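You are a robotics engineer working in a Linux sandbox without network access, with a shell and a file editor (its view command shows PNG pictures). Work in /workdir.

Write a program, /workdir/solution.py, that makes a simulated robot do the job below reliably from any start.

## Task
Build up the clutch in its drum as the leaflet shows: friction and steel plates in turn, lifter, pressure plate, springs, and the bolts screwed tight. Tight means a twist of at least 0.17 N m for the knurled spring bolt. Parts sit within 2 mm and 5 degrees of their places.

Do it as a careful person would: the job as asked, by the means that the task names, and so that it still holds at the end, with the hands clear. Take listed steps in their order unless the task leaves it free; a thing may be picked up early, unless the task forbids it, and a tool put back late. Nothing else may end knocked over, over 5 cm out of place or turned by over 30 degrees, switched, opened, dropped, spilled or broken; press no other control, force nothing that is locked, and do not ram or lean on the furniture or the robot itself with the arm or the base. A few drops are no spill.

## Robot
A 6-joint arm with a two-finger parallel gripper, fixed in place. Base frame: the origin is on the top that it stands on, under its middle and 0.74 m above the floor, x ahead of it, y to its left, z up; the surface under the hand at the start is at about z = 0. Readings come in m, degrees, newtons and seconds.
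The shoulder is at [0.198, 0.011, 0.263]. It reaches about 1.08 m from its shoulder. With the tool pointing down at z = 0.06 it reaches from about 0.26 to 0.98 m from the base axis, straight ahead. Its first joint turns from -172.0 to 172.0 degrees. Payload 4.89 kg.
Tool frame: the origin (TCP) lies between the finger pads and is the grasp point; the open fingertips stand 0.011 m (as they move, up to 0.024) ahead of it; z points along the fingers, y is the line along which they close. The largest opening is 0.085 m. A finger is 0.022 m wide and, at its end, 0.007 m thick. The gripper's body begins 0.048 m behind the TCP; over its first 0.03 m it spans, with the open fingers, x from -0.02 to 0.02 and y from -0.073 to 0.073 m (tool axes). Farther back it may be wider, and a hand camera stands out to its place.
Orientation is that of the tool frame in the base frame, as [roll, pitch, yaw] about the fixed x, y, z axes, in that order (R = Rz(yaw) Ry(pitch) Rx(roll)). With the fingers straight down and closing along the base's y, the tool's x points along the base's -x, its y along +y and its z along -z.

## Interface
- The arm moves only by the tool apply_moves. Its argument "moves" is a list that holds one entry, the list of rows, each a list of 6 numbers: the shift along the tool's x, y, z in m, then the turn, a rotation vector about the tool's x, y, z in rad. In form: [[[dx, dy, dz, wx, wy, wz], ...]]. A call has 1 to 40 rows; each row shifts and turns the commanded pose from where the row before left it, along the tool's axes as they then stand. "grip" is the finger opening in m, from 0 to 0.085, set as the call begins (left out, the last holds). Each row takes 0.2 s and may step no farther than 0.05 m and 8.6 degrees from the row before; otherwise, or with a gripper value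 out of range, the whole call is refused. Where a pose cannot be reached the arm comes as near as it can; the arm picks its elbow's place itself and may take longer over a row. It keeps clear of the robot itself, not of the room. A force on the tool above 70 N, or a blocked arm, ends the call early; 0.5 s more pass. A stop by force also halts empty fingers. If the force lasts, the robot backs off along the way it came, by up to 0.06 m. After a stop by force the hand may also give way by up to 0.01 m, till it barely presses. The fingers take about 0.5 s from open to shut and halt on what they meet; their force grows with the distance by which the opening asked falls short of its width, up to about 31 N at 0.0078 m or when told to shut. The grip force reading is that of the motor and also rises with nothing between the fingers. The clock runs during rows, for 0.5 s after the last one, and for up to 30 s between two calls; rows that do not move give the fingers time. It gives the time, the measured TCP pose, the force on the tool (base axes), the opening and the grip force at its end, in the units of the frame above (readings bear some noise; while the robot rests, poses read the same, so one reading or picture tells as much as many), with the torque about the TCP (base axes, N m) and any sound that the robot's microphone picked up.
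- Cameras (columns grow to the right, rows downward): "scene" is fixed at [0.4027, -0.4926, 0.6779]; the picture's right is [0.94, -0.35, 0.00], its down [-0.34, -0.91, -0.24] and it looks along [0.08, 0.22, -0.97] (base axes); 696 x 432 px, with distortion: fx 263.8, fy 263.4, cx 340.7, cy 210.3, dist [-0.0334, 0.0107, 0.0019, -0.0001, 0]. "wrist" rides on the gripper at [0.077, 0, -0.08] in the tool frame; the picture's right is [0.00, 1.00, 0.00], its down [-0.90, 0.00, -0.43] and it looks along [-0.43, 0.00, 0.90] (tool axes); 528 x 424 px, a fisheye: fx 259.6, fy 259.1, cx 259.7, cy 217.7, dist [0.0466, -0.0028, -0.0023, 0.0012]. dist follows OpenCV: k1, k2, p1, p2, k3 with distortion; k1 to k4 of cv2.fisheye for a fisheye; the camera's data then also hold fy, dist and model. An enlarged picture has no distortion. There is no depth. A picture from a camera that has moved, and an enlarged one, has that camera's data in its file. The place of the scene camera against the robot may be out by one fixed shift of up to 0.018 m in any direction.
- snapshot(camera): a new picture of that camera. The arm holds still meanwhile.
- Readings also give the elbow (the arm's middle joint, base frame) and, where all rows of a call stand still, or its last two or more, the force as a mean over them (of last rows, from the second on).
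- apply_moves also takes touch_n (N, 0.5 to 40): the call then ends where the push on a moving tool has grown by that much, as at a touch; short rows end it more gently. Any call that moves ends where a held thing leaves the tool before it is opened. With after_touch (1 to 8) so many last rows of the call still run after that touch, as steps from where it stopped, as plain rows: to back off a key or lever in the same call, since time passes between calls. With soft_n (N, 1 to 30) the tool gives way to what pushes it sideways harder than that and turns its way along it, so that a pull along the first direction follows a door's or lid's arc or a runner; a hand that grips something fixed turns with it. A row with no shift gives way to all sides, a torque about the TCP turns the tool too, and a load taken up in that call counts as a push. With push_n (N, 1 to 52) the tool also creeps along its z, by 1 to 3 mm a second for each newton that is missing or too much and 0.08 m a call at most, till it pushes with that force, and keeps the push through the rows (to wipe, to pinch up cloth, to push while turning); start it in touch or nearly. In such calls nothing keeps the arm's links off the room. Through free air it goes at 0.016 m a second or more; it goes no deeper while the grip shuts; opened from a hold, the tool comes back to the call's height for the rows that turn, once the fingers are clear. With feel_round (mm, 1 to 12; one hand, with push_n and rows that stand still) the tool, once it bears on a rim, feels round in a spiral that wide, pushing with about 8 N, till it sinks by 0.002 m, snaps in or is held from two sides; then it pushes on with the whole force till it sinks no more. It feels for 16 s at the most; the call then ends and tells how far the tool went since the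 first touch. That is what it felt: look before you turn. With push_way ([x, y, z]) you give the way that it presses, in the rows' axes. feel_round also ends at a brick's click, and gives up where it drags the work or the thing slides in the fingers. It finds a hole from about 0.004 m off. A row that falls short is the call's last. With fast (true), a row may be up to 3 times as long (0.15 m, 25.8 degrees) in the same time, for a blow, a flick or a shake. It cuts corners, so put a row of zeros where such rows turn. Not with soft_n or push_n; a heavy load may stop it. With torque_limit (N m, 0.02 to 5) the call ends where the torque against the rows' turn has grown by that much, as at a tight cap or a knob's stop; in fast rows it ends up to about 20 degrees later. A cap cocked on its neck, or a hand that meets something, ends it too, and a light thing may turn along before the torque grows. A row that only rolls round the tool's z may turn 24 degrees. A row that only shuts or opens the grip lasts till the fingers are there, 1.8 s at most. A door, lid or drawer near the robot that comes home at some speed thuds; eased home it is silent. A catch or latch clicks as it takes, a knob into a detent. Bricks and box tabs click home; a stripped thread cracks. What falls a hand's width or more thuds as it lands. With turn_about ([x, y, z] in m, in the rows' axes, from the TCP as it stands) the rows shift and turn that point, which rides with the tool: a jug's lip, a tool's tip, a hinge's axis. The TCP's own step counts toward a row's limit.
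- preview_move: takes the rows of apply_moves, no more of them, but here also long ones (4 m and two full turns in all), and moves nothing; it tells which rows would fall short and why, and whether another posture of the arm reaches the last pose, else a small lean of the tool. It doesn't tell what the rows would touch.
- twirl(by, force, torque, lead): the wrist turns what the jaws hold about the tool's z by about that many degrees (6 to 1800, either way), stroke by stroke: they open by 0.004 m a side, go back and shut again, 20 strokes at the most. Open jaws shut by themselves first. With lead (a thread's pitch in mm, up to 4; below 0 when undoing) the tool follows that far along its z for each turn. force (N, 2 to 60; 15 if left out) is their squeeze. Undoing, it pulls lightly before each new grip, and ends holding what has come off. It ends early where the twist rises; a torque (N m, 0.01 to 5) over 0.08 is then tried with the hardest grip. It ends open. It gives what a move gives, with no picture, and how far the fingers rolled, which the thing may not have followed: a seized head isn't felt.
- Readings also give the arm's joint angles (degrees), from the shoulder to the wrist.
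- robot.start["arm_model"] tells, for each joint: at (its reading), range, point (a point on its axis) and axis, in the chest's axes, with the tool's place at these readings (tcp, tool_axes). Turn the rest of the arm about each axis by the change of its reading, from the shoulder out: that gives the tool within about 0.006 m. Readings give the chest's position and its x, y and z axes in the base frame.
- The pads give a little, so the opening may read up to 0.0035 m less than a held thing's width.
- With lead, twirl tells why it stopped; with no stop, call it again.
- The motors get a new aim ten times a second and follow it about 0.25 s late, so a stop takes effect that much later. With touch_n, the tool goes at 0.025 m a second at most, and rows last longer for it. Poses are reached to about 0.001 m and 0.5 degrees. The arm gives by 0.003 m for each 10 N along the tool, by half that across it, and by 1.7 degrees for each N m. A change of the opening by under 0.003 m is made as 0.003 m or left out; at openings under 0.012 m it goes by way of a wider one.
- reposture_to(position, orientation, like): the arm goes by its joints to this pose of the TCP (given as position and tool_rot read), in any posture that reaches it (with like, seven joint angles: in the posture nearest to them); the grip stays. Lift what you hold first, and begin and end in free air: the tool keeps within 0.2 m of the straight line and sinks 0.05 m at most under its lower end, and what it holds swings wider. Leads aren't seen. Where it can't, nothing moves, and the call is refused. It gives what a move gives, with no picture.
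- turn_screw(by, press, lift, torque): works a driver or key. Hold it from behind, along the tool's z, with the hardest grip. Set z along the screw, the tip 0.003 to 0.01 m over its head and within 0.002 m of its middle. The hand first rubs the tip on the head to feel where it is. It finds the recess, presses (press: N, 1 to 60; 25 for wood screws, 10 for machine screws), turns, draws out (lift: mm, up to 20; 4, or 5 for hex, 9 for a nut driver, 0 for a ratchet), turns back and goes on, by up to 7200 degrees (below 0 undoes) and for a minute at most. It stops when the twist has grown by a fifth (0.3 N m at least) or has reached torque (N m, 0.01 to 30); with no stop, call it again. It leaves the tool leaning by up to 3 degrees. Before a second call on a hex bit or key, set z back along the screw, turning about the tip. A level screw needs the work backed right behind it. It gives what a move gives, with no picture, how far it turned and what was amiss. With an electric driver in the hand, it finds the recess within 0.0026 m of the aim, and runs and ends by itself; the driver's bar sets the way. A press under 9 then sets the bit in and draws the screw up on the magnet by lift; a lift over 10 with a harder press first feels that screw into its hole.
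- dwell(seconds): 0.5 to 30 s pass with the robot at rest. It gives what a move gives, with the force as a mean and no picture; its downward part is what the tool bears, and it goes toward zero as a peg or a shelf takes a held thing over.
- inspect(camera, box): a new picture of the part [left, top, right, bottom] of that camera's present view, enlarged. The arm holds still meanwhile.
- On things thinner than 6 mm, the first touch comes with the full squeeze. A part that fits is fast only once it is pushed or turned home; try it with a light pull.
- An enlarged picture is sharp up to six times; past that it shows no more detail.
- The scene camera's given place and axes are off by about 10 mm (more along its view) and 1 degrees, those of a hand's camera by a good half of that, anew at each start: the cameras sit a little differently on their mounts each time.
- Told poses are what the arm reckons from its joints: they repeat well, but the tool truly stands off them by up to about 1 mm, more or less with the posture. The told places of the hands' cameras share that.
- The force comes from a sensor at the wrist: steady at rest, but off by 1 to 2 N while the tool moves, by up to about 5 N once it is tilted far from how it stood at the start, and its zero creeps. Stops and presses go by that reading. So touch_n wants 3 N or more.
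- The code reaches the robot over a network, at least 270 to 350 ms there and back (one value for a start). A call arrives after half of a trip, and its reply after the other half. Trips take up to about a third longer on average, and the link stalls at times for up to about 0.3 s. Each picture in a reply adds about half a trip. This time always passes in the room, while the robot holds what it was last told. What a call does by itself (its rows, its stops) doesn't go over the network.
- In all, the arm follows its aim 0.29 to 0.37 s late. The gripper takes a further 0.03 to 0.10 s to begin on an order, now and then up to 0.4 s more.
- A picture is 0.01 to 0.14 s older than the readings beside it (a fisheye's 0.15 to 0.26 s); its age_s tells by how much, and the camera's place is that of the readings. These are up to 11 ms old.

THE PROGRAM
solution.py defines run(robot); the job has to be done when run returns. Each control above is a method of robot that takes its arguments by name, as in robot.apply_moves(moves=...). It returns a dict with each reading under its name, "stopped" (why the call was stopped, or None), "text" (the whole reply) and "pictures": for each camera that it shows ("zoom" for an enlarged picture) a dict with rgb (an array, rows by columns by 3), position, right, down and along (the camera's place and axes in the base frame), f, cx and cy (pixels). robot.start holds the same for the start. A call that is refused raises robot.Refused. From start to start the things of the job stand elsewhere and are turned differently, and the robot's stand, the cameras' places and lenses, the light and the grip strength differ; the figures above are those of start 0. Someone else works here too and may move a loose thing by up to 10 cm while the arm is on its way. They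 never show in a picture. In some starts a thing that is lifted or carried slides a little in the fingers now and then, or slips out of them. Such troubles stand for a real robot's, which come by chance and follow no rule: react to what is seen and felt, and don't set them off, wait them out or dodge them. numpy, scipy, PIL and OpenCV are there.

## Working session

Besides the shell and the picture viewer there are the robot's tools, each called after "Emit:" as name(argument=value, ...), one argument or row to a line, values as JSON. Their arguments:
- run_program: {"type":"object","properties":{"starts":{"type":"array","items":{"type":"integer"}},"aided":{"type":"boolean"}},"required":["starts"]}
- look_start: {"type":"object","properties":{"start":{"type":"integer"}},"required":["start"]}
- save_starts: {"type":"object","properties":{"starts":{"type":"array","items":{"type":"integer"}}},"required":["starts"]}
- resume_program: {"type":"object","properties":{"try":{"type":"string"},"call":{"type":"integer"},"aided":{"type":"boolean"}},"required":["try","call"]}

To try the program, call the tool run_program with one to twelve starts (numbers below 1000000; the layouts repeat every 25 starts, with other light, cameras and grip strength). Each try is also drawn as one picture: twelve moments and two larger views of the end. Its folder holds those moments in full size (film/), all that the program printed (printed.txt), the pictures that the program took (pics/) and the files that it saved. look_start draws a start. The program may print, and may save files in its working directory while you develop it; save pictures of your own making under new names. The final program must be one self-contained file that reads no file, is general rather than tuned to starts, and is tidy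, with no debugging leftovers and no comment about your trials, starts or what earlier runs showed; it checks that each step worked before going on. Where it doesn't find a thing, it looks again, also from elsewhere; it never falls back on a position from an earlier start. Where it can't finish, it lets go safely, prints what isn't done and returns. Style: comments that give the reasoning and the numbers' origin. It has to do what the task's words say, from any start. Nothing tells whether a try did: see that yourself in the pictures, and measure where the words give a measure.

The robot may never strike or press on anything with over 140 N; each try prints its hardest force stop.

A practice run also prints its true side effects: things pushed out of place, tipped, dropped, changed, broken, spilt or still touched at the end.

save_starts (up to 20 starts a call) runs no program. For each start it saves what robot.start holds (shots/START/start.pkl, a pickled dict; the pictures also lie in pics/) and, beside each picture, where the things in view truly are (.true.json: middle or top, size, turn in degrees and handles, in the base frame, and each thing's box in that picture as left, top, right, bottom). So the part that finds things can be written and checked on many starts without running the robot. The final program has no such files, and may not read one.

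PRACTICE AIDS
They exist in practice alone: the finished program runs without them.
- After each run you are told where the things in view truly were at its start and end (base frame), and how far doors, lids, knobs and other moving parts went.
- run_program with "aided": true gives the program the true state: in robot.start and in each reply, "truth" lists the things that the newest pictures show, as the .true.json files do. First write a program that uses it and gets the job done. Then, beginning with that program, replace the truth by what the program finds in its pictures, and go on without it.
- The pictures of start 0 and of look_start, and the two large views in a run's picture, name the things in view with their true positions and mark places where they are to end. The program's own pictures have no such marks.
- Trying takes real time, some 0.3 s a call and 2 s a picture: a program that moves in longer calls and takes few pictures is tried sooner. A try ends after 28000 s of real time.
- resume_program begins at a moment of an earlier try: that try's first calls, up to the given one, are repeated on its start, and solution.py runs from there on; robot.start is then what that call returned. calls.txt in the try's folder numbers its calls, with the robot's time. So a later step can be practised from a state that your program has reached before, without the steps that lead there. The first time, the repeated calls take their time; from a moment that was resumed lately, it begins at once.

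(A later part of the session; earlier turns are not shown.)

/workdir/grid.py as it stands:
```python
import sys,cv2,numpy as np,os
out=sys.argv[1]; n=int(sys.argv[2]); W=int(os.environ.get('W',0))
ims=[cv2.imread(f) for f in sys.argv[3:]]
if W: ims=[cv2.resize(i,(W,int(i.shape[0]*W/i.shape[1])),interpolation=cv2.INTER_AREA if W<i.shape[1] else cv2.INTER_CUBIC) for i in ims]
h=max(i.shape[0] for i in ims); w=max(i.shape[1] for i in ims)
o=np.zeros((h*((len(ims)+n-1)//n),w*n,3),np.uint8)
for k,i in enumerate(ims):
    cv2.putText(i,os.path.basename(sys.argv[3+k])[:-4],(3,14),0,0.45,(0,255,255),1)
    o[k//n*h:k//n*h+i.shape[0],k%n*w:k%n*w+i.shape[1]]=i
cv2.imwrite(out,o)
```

```bash
cd /workdir; ls runs/*start9 runs/*start9/pics | head -80
```

```text
runs/005_start9:
L.pkl
calls.txt
film
film.png
pics
printed.txt
solution.py

runs/005_start9/pics:
000_scene.json
000_scene.png
000_wrist.json
000_wrist.png
002_zoom.json
002_zoom.png
005_zoom.json
005_zoom.png
008_zoom.json
008_zoom.png
010_zoom.json
010_zoom.png
013_zoom.json
013_zoom.png
014_zoom.json
014_zoom.png
016_zoom.json
016_zoom.png
017_zoom.json
017_zoom.png
020_zoom.json
020_zoom.png
021_zoom.json
021_zoom.png
024_zoom.json
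024_zoom.png
025_zoom.json
025_zoom.png
027_zoom.json
027_zoom.png
028_zoom.json
028_zoom.png
031_zoom.json
031_zoom.png
032_zoom.json
032_zoom.png
036_zoom.json
036_zoom.png
039_zoom.json
039_zoom.png
042_zoom.json
042_zoom.png
045_zoom.json
045_zoom.png
047_zoom.json
047_zoom.png
050_zoom.json
050_zoom.png
051_zoom.json
051_zoom.png
053_zoom.json
053_zoom.png
056_zoom.json
056_zoom.png
058_zoom.json
058_zoom.png
061_zoom.json
061_zoom.png
062_zoom.json
062_zoom.png
064_zoom.json
064_zoom.png
```

```bash
cd /workdir; f=(runs/005_start9/pics/*zoom.png); python3 grid.py pics/g.png 4 ${f[@]:4:12}; python3 grid.py pics/g2.png 4 ${f[@]:16:13}
```

```text
(no output)
```

View /workdir/pics/g.png

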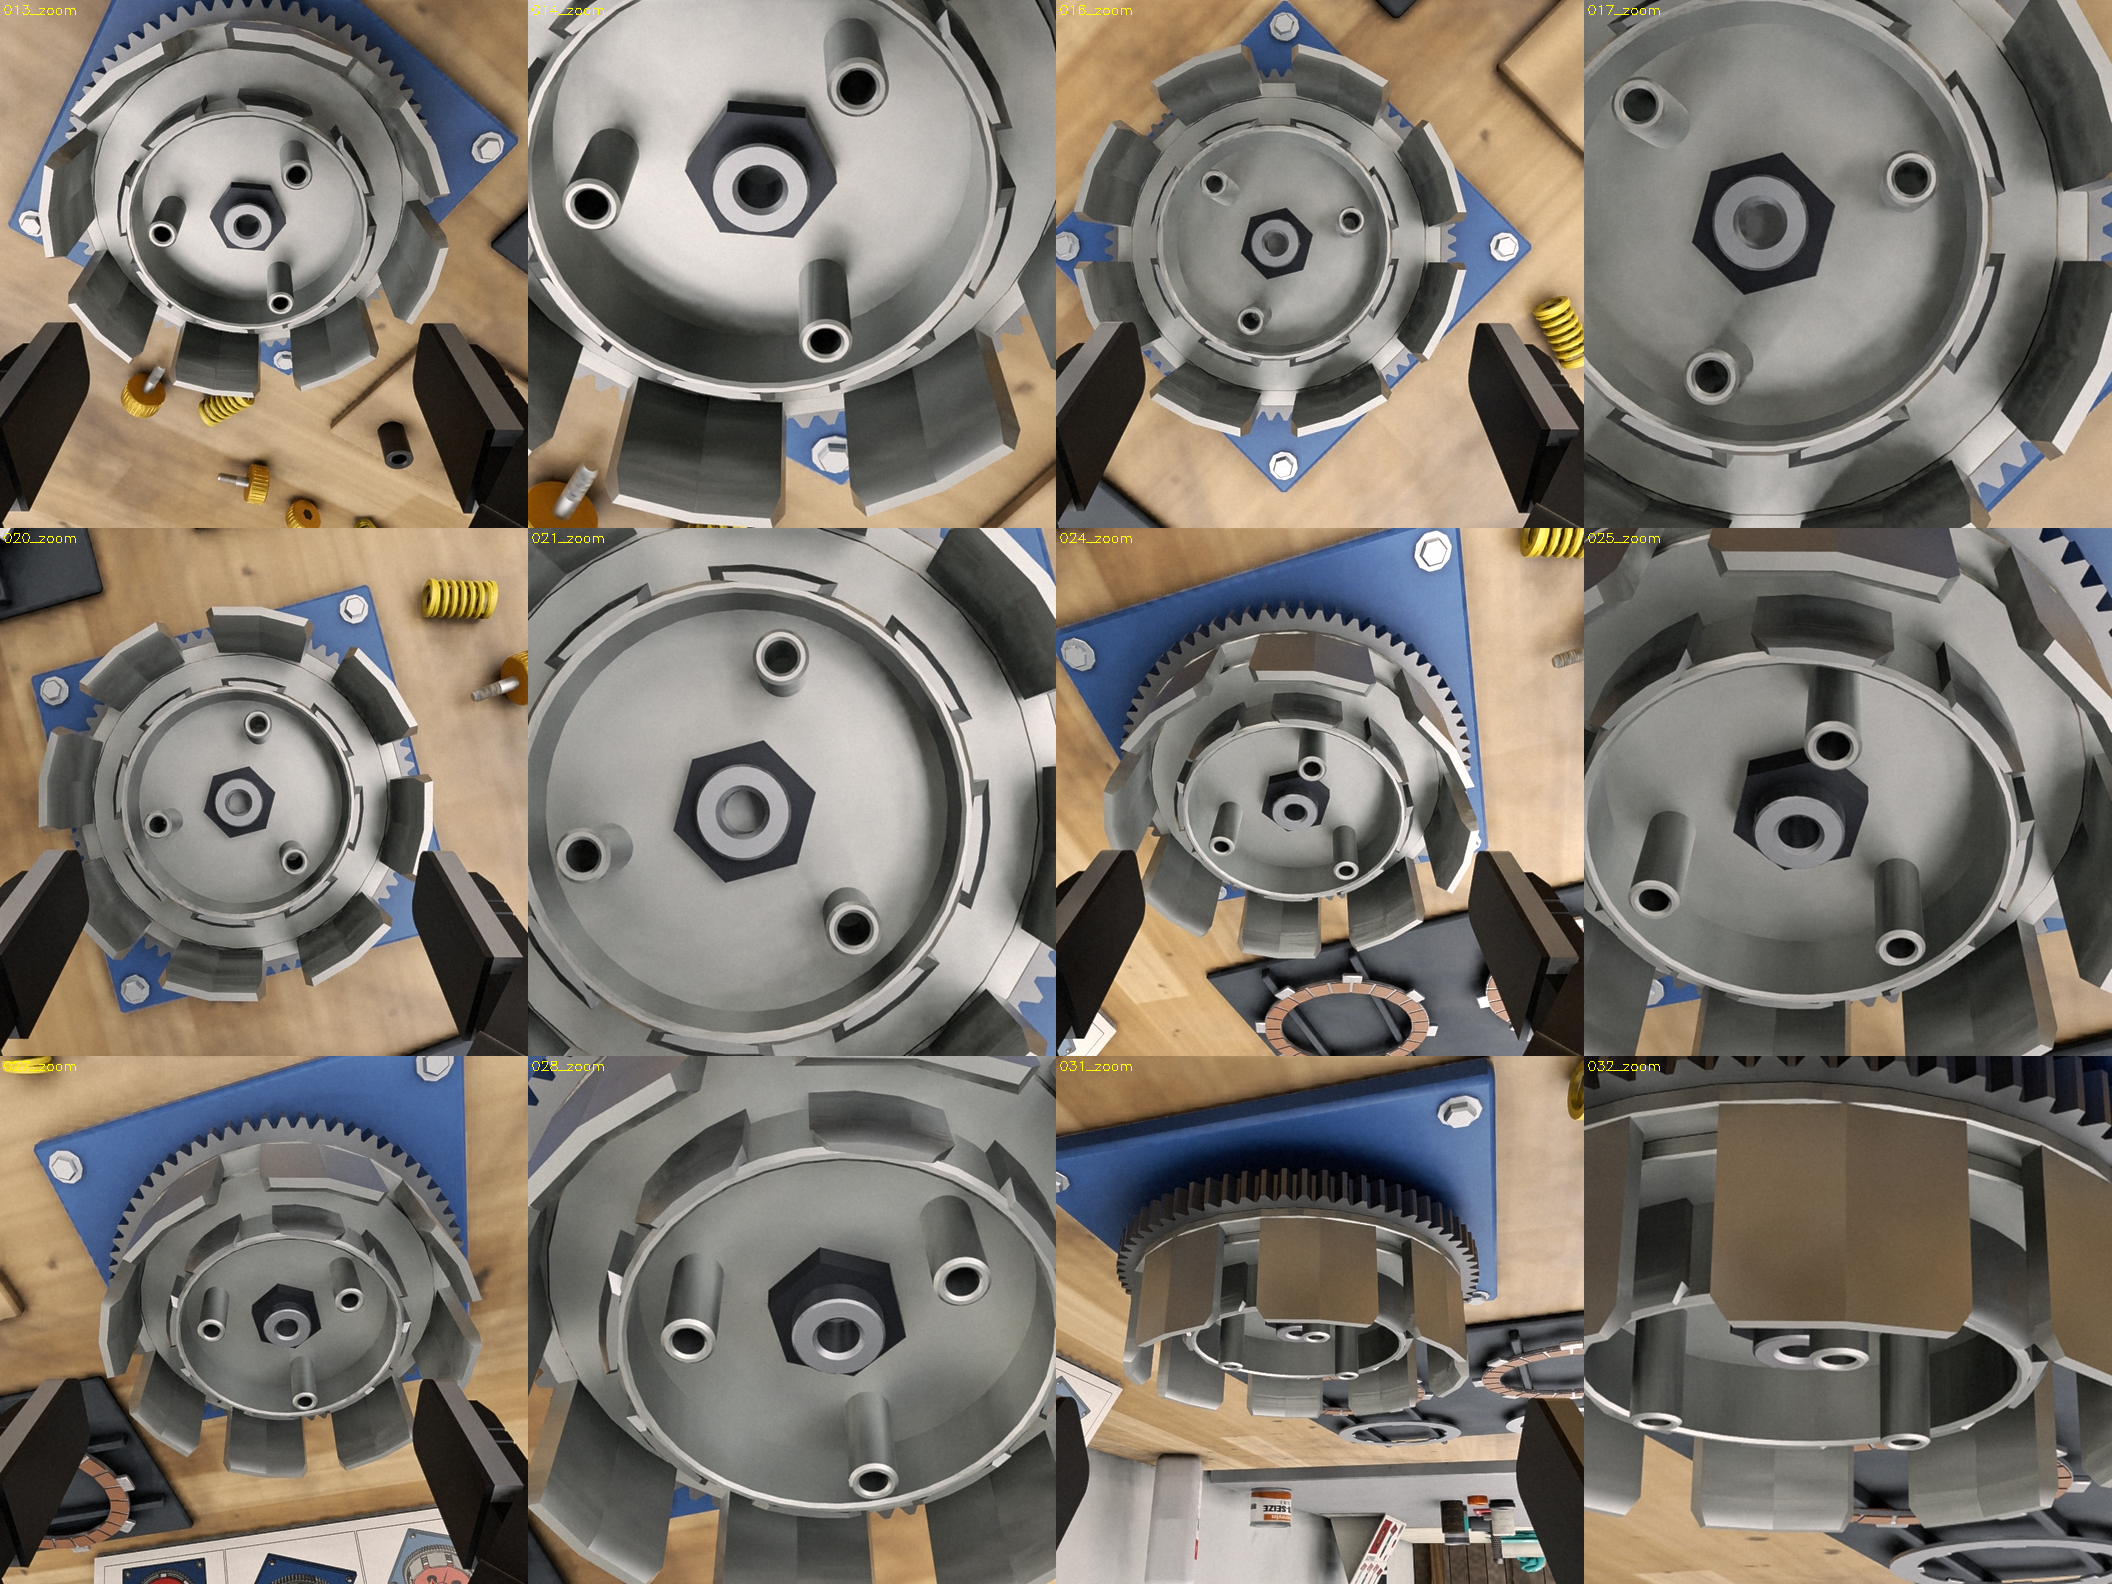

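View /workdir/pics/g2.png

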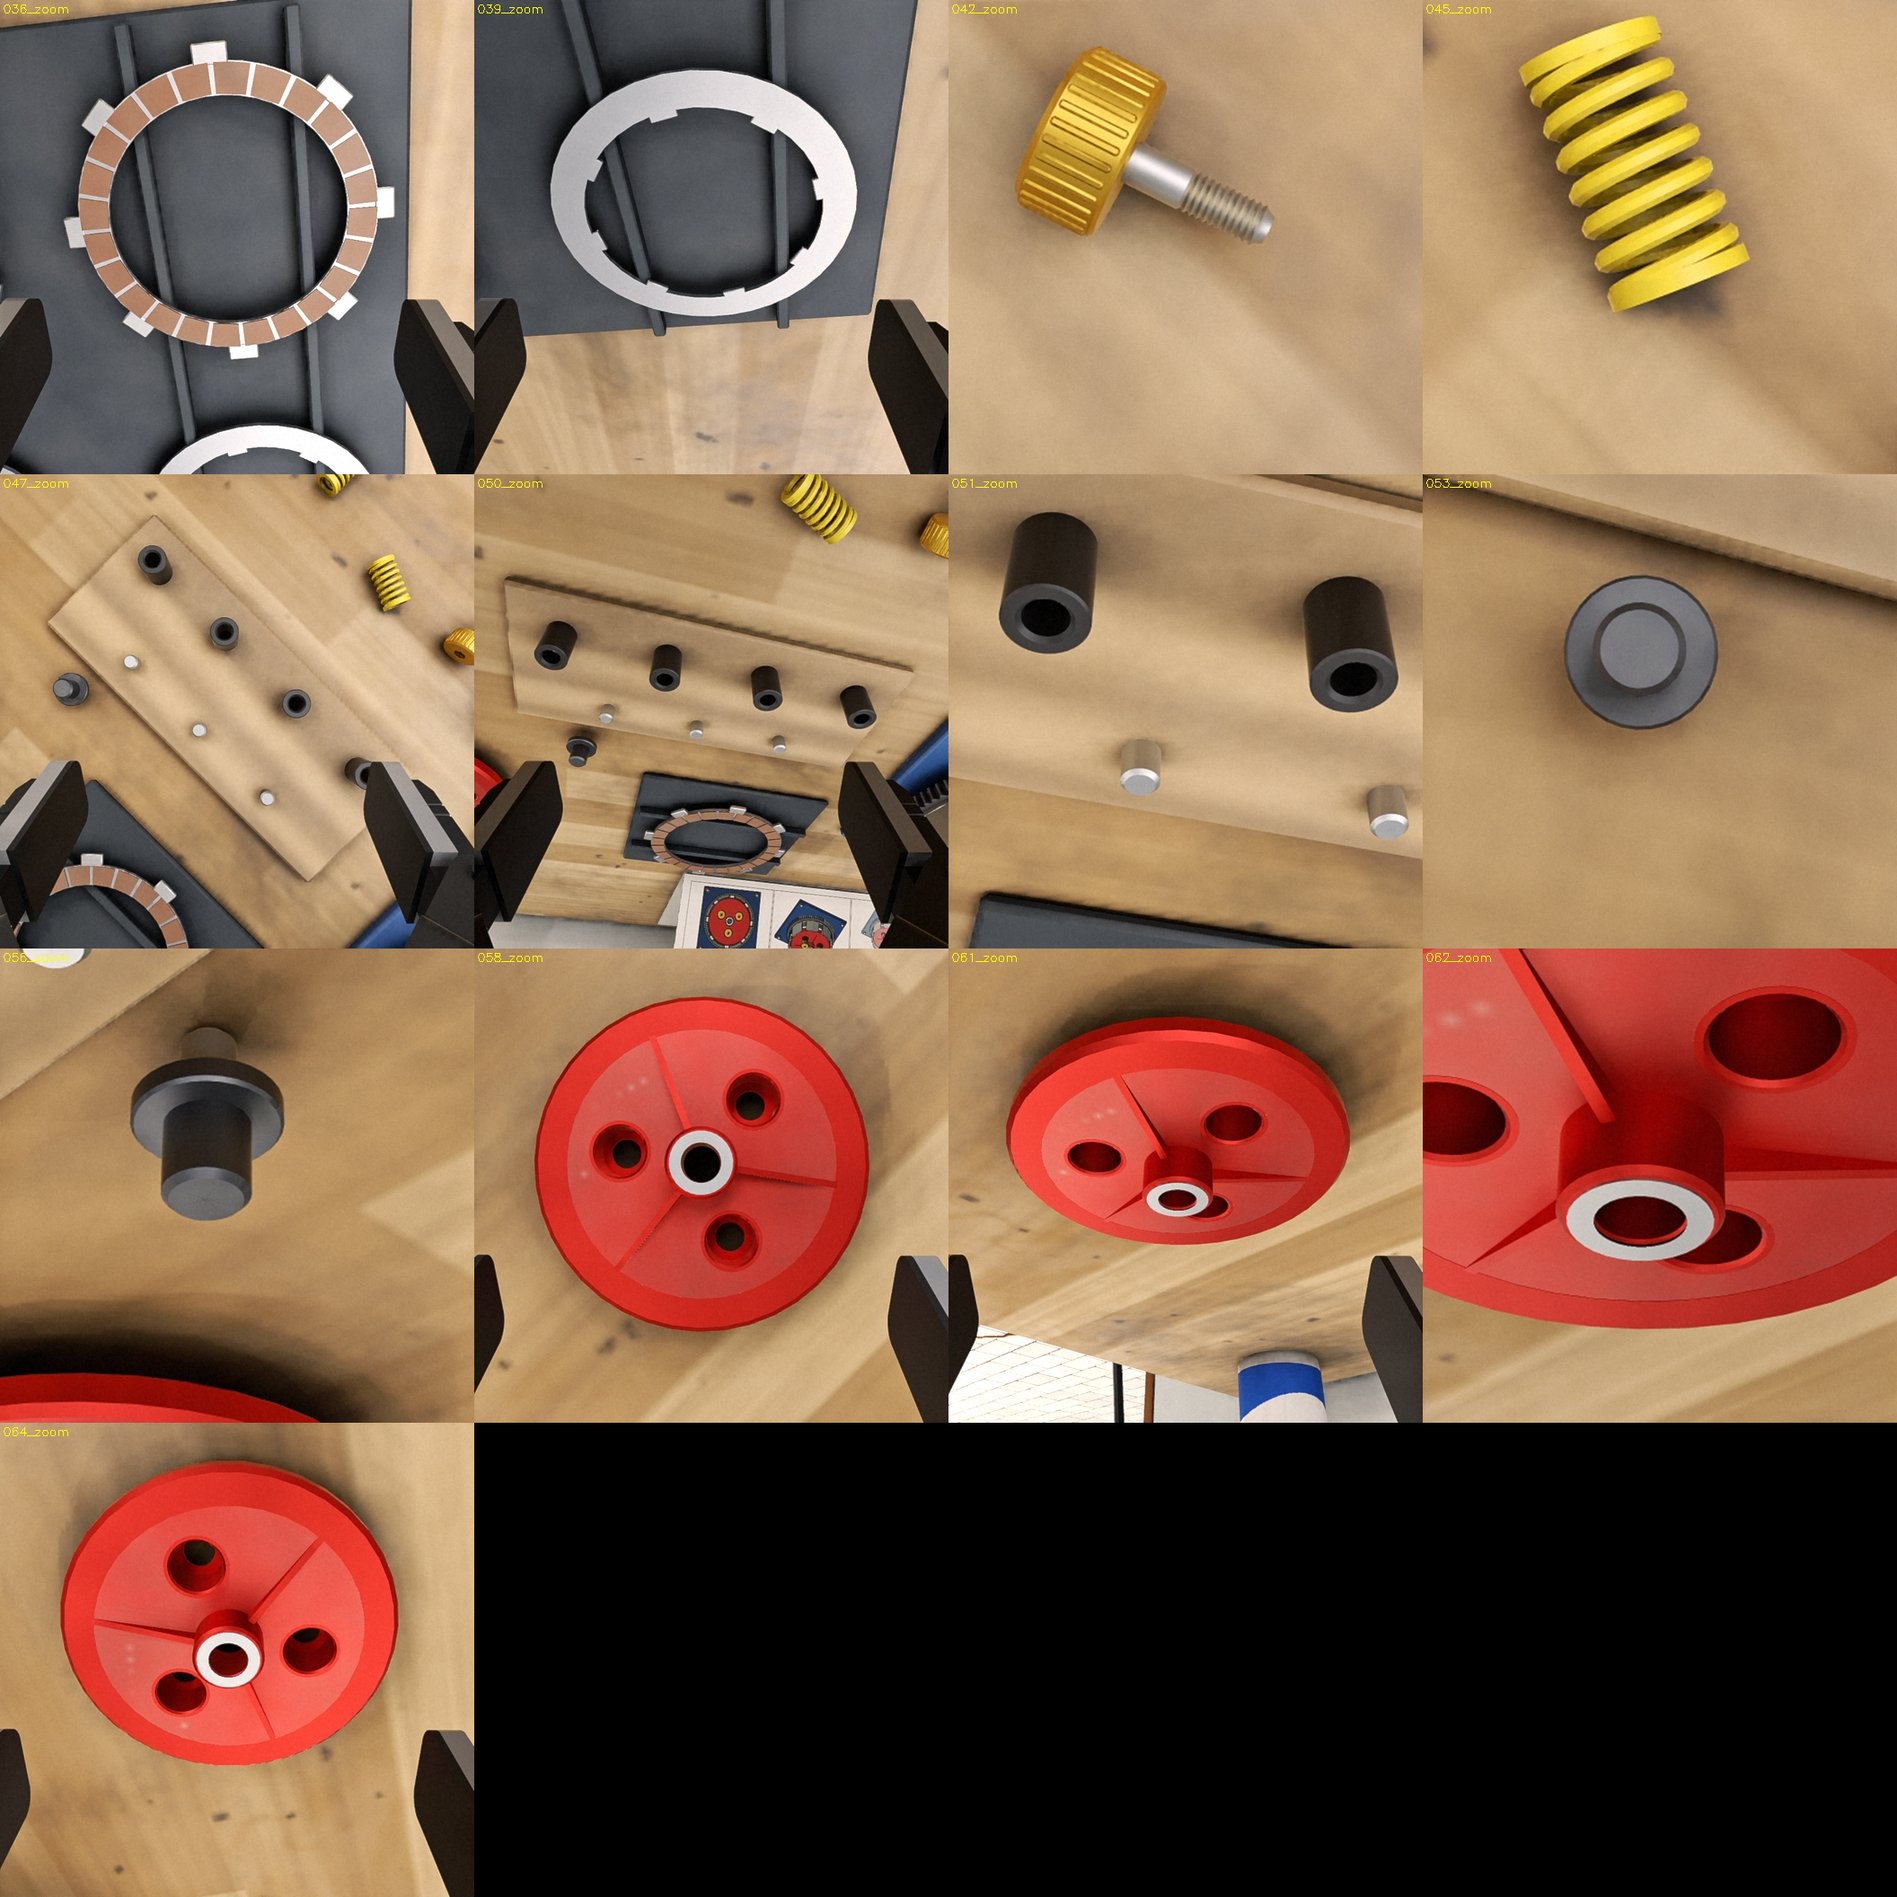

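```bash
cd /workdir; cat > dev/meas.py <<'E'
import pickle,numpy as np,cv2
from scipy.optimize import least_squares
from scipy.spatial.transform import Rotation as Rot
np.set_printoptions(precision=2,suppress=True,linewidth=160)
L=pickle.load(open('/workdir/runs/005_start9/L.pkl','rb'))
def cam(p,c):
    R=np.c_[p['right'],p['down'],p['along']]; U,_,V=np.linalg.svd(R); R=U@V
    return p['position']+R@c[:3], R@Rot.from_rotvec(c[3:6]).as_matrix(), p['f']*(1+c[6])
def proj(p,c,X):
    o,R,f=cam(p,c); q=(np.atleast_2d(X)-o)@R
    return q[:,:2]/q[:,2:]*f+[p['cx'],p['cy']]
def hit(p,c,uv,z):
    o,R,f=cam(p,c); d=R@np.r_[(np.array(uv)-[p['cx'],p['cy']])/f,1]; return o+d*(z-o[2])/d[2]
if __name__=='__main__':
  obs={5:[(857,87),(593,203),(825,341),(760,189)],7:[(1638,103),(1911,177),(1710,377),(1760,221)],9:[(781,657),(583,855),(853,928),(743,811)],
  11:[(1833,746),(1654,898),(1900,947),(1799,831)],13:[(686,1339),(963,1281),(873,1480),(838,1336)],15:[(1657,1421),(1840,1357),(1903,1440)]}
  c=np.zeros(7)
  P=np.array([hit(L[9],c,np.array(u)%528,0.07) for u in obs[9]])
  O=[]
  for k,v in obs.items():
    for n,u in enumerate(v):
        u=np.array(u)%528; j=3 if n==3 else np.argmin(np.linalg.norm(proj(L[k],c,P[:3])-proj(L[k],c,P[:3]).mean(0)+(np.array(v[:3])%528).mean(0)-u,axis=1)); O.append((k,j,u))
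  for wf in (1e5,1):
    def res(x): return np.r_[np.concatenate([proj(L[k],x[:7],x[7:].reshape(-1,3)[j])[0]-u for k,j,u in O]),x[6]*wf]
    r=least_squares(res,np.r_[c,P.ravel()],x_scale=1e-3)
    print(r.x[:3]*1e3,np.degrees(r.x[3:6]),r.x[6],np.std(r.fun)); Q=r.x[7:].reshape(-1,3)*1e3;print(Q, np.linalg.norm(Q[:3,:2]-Q[3,:2],axis=1),np.degrees(np.arctan2(*(Q[:3,:2]-Q[3,:2]).T[::-1])))
    if wf>1: np.save('/workdir/dev/c9.npy',r.x[:7])
  for p in L: print(p['tag'],p['f'],p['cx'],p['cy'],end=' | ')
E
python3 dev/meas.py
```

```text
[ 3.9  11.21 -2.02] [-0.04 -0.28  0.21] -2.0460415544082723e-09 0.82827324648473
[[579.09 232.48  62.46]
 [628.12 218.94  62.31]
 [615.52 268.06  62.35]
 [607.45 239.8   50.51]] [29.29 29.36 29.4 ] [-165.54  -45.25   74.06]
[ 4.02 11.33 -3.82] [-0.07 -0.3   0.16] -0.016554386309425524 0.823847111012802
[[578.74 232.3   63.02]
 [628.98 218.47  62.95]
 [616.02 268.77  62.95]
 [607.8  239.81  50.8 ]] [30.02 30.06 30.11] [-165.52  -45.22   74.15]
cal 298.4 263.1 263.1 | cal 298.4 263.1 263.1 | cal 298.4 263.1 263.1 | cal 298.4 263.1 263.1 | drum 472.4 263.0 263.1 | drumz 936.0 262.7 262.4 | drum 472.4 263.0 263.1 | drumz 936.0 262.7 262.4 | drum 472.4 263.0 263.1 | drumz 936.0 262.7 262.4 | drum 472.4 263.0 263.1 | drumz 936.0 262.7 262.4 | drum 472.4 263.0 263.1 | drumz 936.0 262.7 262.4 | side 624.7 262.9 262.9 | sidez 1338.0 262.2 262.2 | fr 556.6 263.0 263.0 | st 556.6 263.0 263.0 | bolt 1687.0 261.8 262.2 | spring 1687.0 261.8 262.2 | stand 448.2 263.1 263.0 | stand 448.2 263.1 263.0 | standz 1338.0 262.2 262.2 | lifter 1687.0 261.8 262.2 | lifter 1687.0 261.8 262.2 | pp 624.7 262.9 262.9 | pp 624.7 262.9 262.9 | ppz 1495.5 262.0 262.0 | pp 624.7 262.9 262.9 | 
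```

```bash
cd /workdir; cat > dev/meas2.py <<'E'
from meas import *
from scipy.ndimage import map_coordinates,gaussian_filter
c=np.load('/workdir/dev/c9.npy')
for p in L: p['g']=gaussian_filter(p['rgb'].astype(float),(0.7,0.7,0))
def circ(C,r,n=40):
    a=np.arange(n)*2*np.pi/n; e=np.c_[np.cos(a),np.sin(a),0*a]; return C+r*e,e
def find(p,c,X,N,reach,pol):
    u=proj(p,c,X); t=proj(p,c,X+1e-4*np.cross([0,0,1],N))-u; n=np.c_[t[:,1],-t[:,0]]; n/=np.linalg.norm(n,axis=1)[:,None]
    n*=np.sign(((proj(p,c,X+1e-4*N)-u)*n).sum(1))[:,None]
    s=np.arange(-reach-1,reach+1.01,0.25); q=u[:,None]+s[:,None]*n[:,None]
    v=np.stack([map_coordinates(p['g'][...,k],[q[...,1],q[...,0]],order=1,mode='nearest') for k in range(3)],-1)
    g=v[:,8:]-v[:,:-8]; g=np.linalg.norm(g,axis=2) if pol==0 else pol*g.mean(2)
    i=g.argmax(1); ok=(g.max(1)>8)&(i>0)&(i<g.shape[1]-1)&(u>3).all(1)&(u<524).all(1)
    return u+s[4:-4][i][:,None]*n,n,ok
if __name__=='__main__':
  def model(x):
    C=np.r_[x[7:9],0]; out=[]
    for k in range(3):
        a=x[9]+k*2*np.pi/3; P=C+[x[10]*np.cos(a),x[10]*np.sin(a),x[11]]
        out.append((*circ(P,x[12]),1))
    out.append((*circ(C+[0,0,x[13]],x[14],80),-1))
    return out
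  x=np.r_[c,0.60745,0.2398,np.radians(-45.3),0.0294,0.062,0.0027,0.0505,0.009]
  for wf in (1e6,1):
   for reach in (4,3,2,2):
    M=[(k,j,*find(L[k],x[:7],X,N,reach,pol)) for k in range(14) for j,(X,N,pol) in enumerate(model(x))]
    def res(x):
        m=model(x); return np.r_[np.concatenate([(((proj(L[k],x[:7],m[j][0])-u)*n).sum(1))[ok] for k,j,u,n,ok in M]),wf*x[6]]
    r=least_squares(res,x,x_scale=1e-3,loss='soft_l1',f_scale=0.5); x=r.x
   print(x[:3]*1e3,np.degrees(x[3:6]),x[6],np.std(r.fun),x[7:]*1e3)
   print(np.sqrt(np.diag(np.linalg.inv(r.jac.T@r.jac)))*1e3)
   if wf>1: np.save('/workdir/dev/x9.npy',x)
E
cd dev; python3 meas2.py
```

```text
[ 3.84 10.45 -7.83] [-0.32 -0.22 -0.2 ] -7.841047525650805e-11 0.5421903040060382 [ 608.02  239.95 -786.1    30.27   62.96    3.11   50.78    9.37]
[0.14 0.15 1.37 0.68 0.76 1.97 0.   0.1  0.03 2.07 0.21 0.17 0.02 0.1  0.07]
[ 3.85 10.54 -8.05] [-0.31 -0.22 -0.24] -0.005514788706259303 0.5509357277552284 [ 608.1   239.97 -785.34   30.45   63.13    3.13   50.86    9.43]
[0.15 0.17 1.37 0.7  0.76 2.   7.21 0.14 0.03 2.11 0.29 0.25 0.03 0.13 0.1 ]
```

```bash
cd /workdir/dev; sed -i 's/wf\*x\[6\]\]/wf*x[6],1e6*(x[10]-0.03)]/' meas2.py; python3 meas2.py; cat > meas3.py <<'E'
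from meas2 import *
x=np.load('x9.npy'); c=x[:7]; C=np.r_[x[7:9],0]; a0=x[9]
Rd=Rot.from_euler('z',a0).as_matrix()
def ortho(k,C,z,half,res,R=np.eye(3)):
    g=np.arange(-half,half,res); X,Y=np.meshgrid(g,-g); P=np.c_[X.ravel(),Y.ravel(),0*X.ravel()+z]@R.T+C
    u=proj(L[k],c,P).astype(np.float32).reshape(len(g),len(g),2)
    im=cv2.remap(L[k]['rgb'],u[...,0],u[...,1],cv2.INTER_CUBIC)[:,:,::-1].copy(); return im
def fitc(ks,C0,r,pol=0,free=(1,1,1,1),reach=(6,3,2)):
    y=np.r_[C0,r]; y0=y.copy()
    for re in reach:
        M=[(k,*find(L[k],c,*circ(y[:3],y[3],120),re,pol)) for k in ks]
        f=lambda y: np.r_[np.concatenate([((proj(L[k],c,circ(y[:3],y[3],120)[0])-u)*n).sum(1)[ok] for k,u,n,ok in M]),1e6*(y-y0)*(1-np.array(free))]
        r=least_squares(f,y,x_scale=1e-3,loss='cauchy',f_scale=0.5); y=r.x
    return y*1e3,np.median(abs(r.fun)).round(2)
def tri(*o):
    r=least_squares(lambda X: np.concatenate([proj(L[k],c,X)[0]-np.array(u) for k,u in o]),hit(L[o[0][0]],c,o[0][1],0.03)); return r.x,abs(r.fun).max().round(1)
if __name__=='__main__':
    print('steel out',fitc([17],[0.772,0.621,0.016],0.062,-1,(1,1,0,1)))
    print('steel in',fitc([17],[0.772,0.621,0.016],0.0485,1,(1,1,0,1)))
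    print('fr out',fitc([16],[0.665,0.488,0.018],0.062,-1,(1,1,0,1)))
    print('fr in',fitc([16],[0.665,0.488,0.018],0.05,1,(1,1,0,1)))
    print('pp ring out',fitc([25,26,27,28],[0.355,-0.139,0.0325],0.011,-1,reach=(10,6,3,2)))
    print('pp ring in',fitc([25,26,27,28],[0.355,-0.139,0.0325],0.007,1,reach=(10,6,3,2)))
    cv2.imwrite('../pics/g.png',np.vstack([np.hstack([ortho(6,C,0.063,0.09,0.0002,Rd),ortho(8,C,0.05,0.09,0.0002,Rd)]),np.hstack([ortho(16,[0.665,0.488,0],0.018,0.09,0.0002,Rot.from_euler('z',-129,degrees=True).as_matrix()),ortho(17,[0.772,0.621,0],0.016,0.09,0.0002,Rot.from_euler('z',-118,degrees=True).as_matrix())])]))
    cv2.imwrite('../pics/g2.png',np.vstack([np.hstack([cv2.resize(L[k]['rgb'][:,:,::-1],None,fx=2,fy=2,interpolation=cv2.INTER_CUBIC) for k in r]) for r in ((10,12),)]))
    cv2.imwrite('../pics/g3.png',np.vstack([np.hstack([cv2.resize(L[k]['rgb'][:,:,::-1],None,fx=2,fy=2,interpolation=cv2.INTER_CUBIC) for k in r]) for r in ((8,14),)]))
E
python3 meas3.py
```

```text
[ 3.8  10.35 -6.04] [-0.33 -0.22 -0.22] 1.1235198515819334e-10 0.5432353329124188 [ 607.89  239.95 -785.87   30.     62.75    3.08   50.69    9.28]
[0.14 0.13 0.11 0.67 0.76 1.97 0.   0.01 0.03 2.07 0.   0.05 0.01 0.06 0.02]
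[ 3.8  10.35 -6.63] [-0.33 -0.22 -0.23] 0.003304240056865887 0.5473890260742811 [ 607.89  239.96 -785.65   30.     62.74    3.08   50.68    9.28]
[0.14 0.13 0.91 0.67 0.76 2.   5.19 0.01 0.03 2.1  0.   0.05 0.01 0.06 0.02]
steel out (array([772.91, 620.62,  16.  ,  62.06]), np.float64(0.24))
steel in (array([772.89, 620.56,  16.  ,  48.63]), np.float64(0.23))
fr out (array([665.18, 487.47,  18.  ,  61.55]), np.float64(0.23))
fr in (array([665.11, 487.36,  18.  ,  48.73]), np.float64(0.24))
pp ring out (array([ 354.08, -139.47,   32.32,   10.83]), np.float64(0.25))
pp ring in (array([ 354.08, -139.49,   32.31,    6.81]), np.float64(0.25))
```

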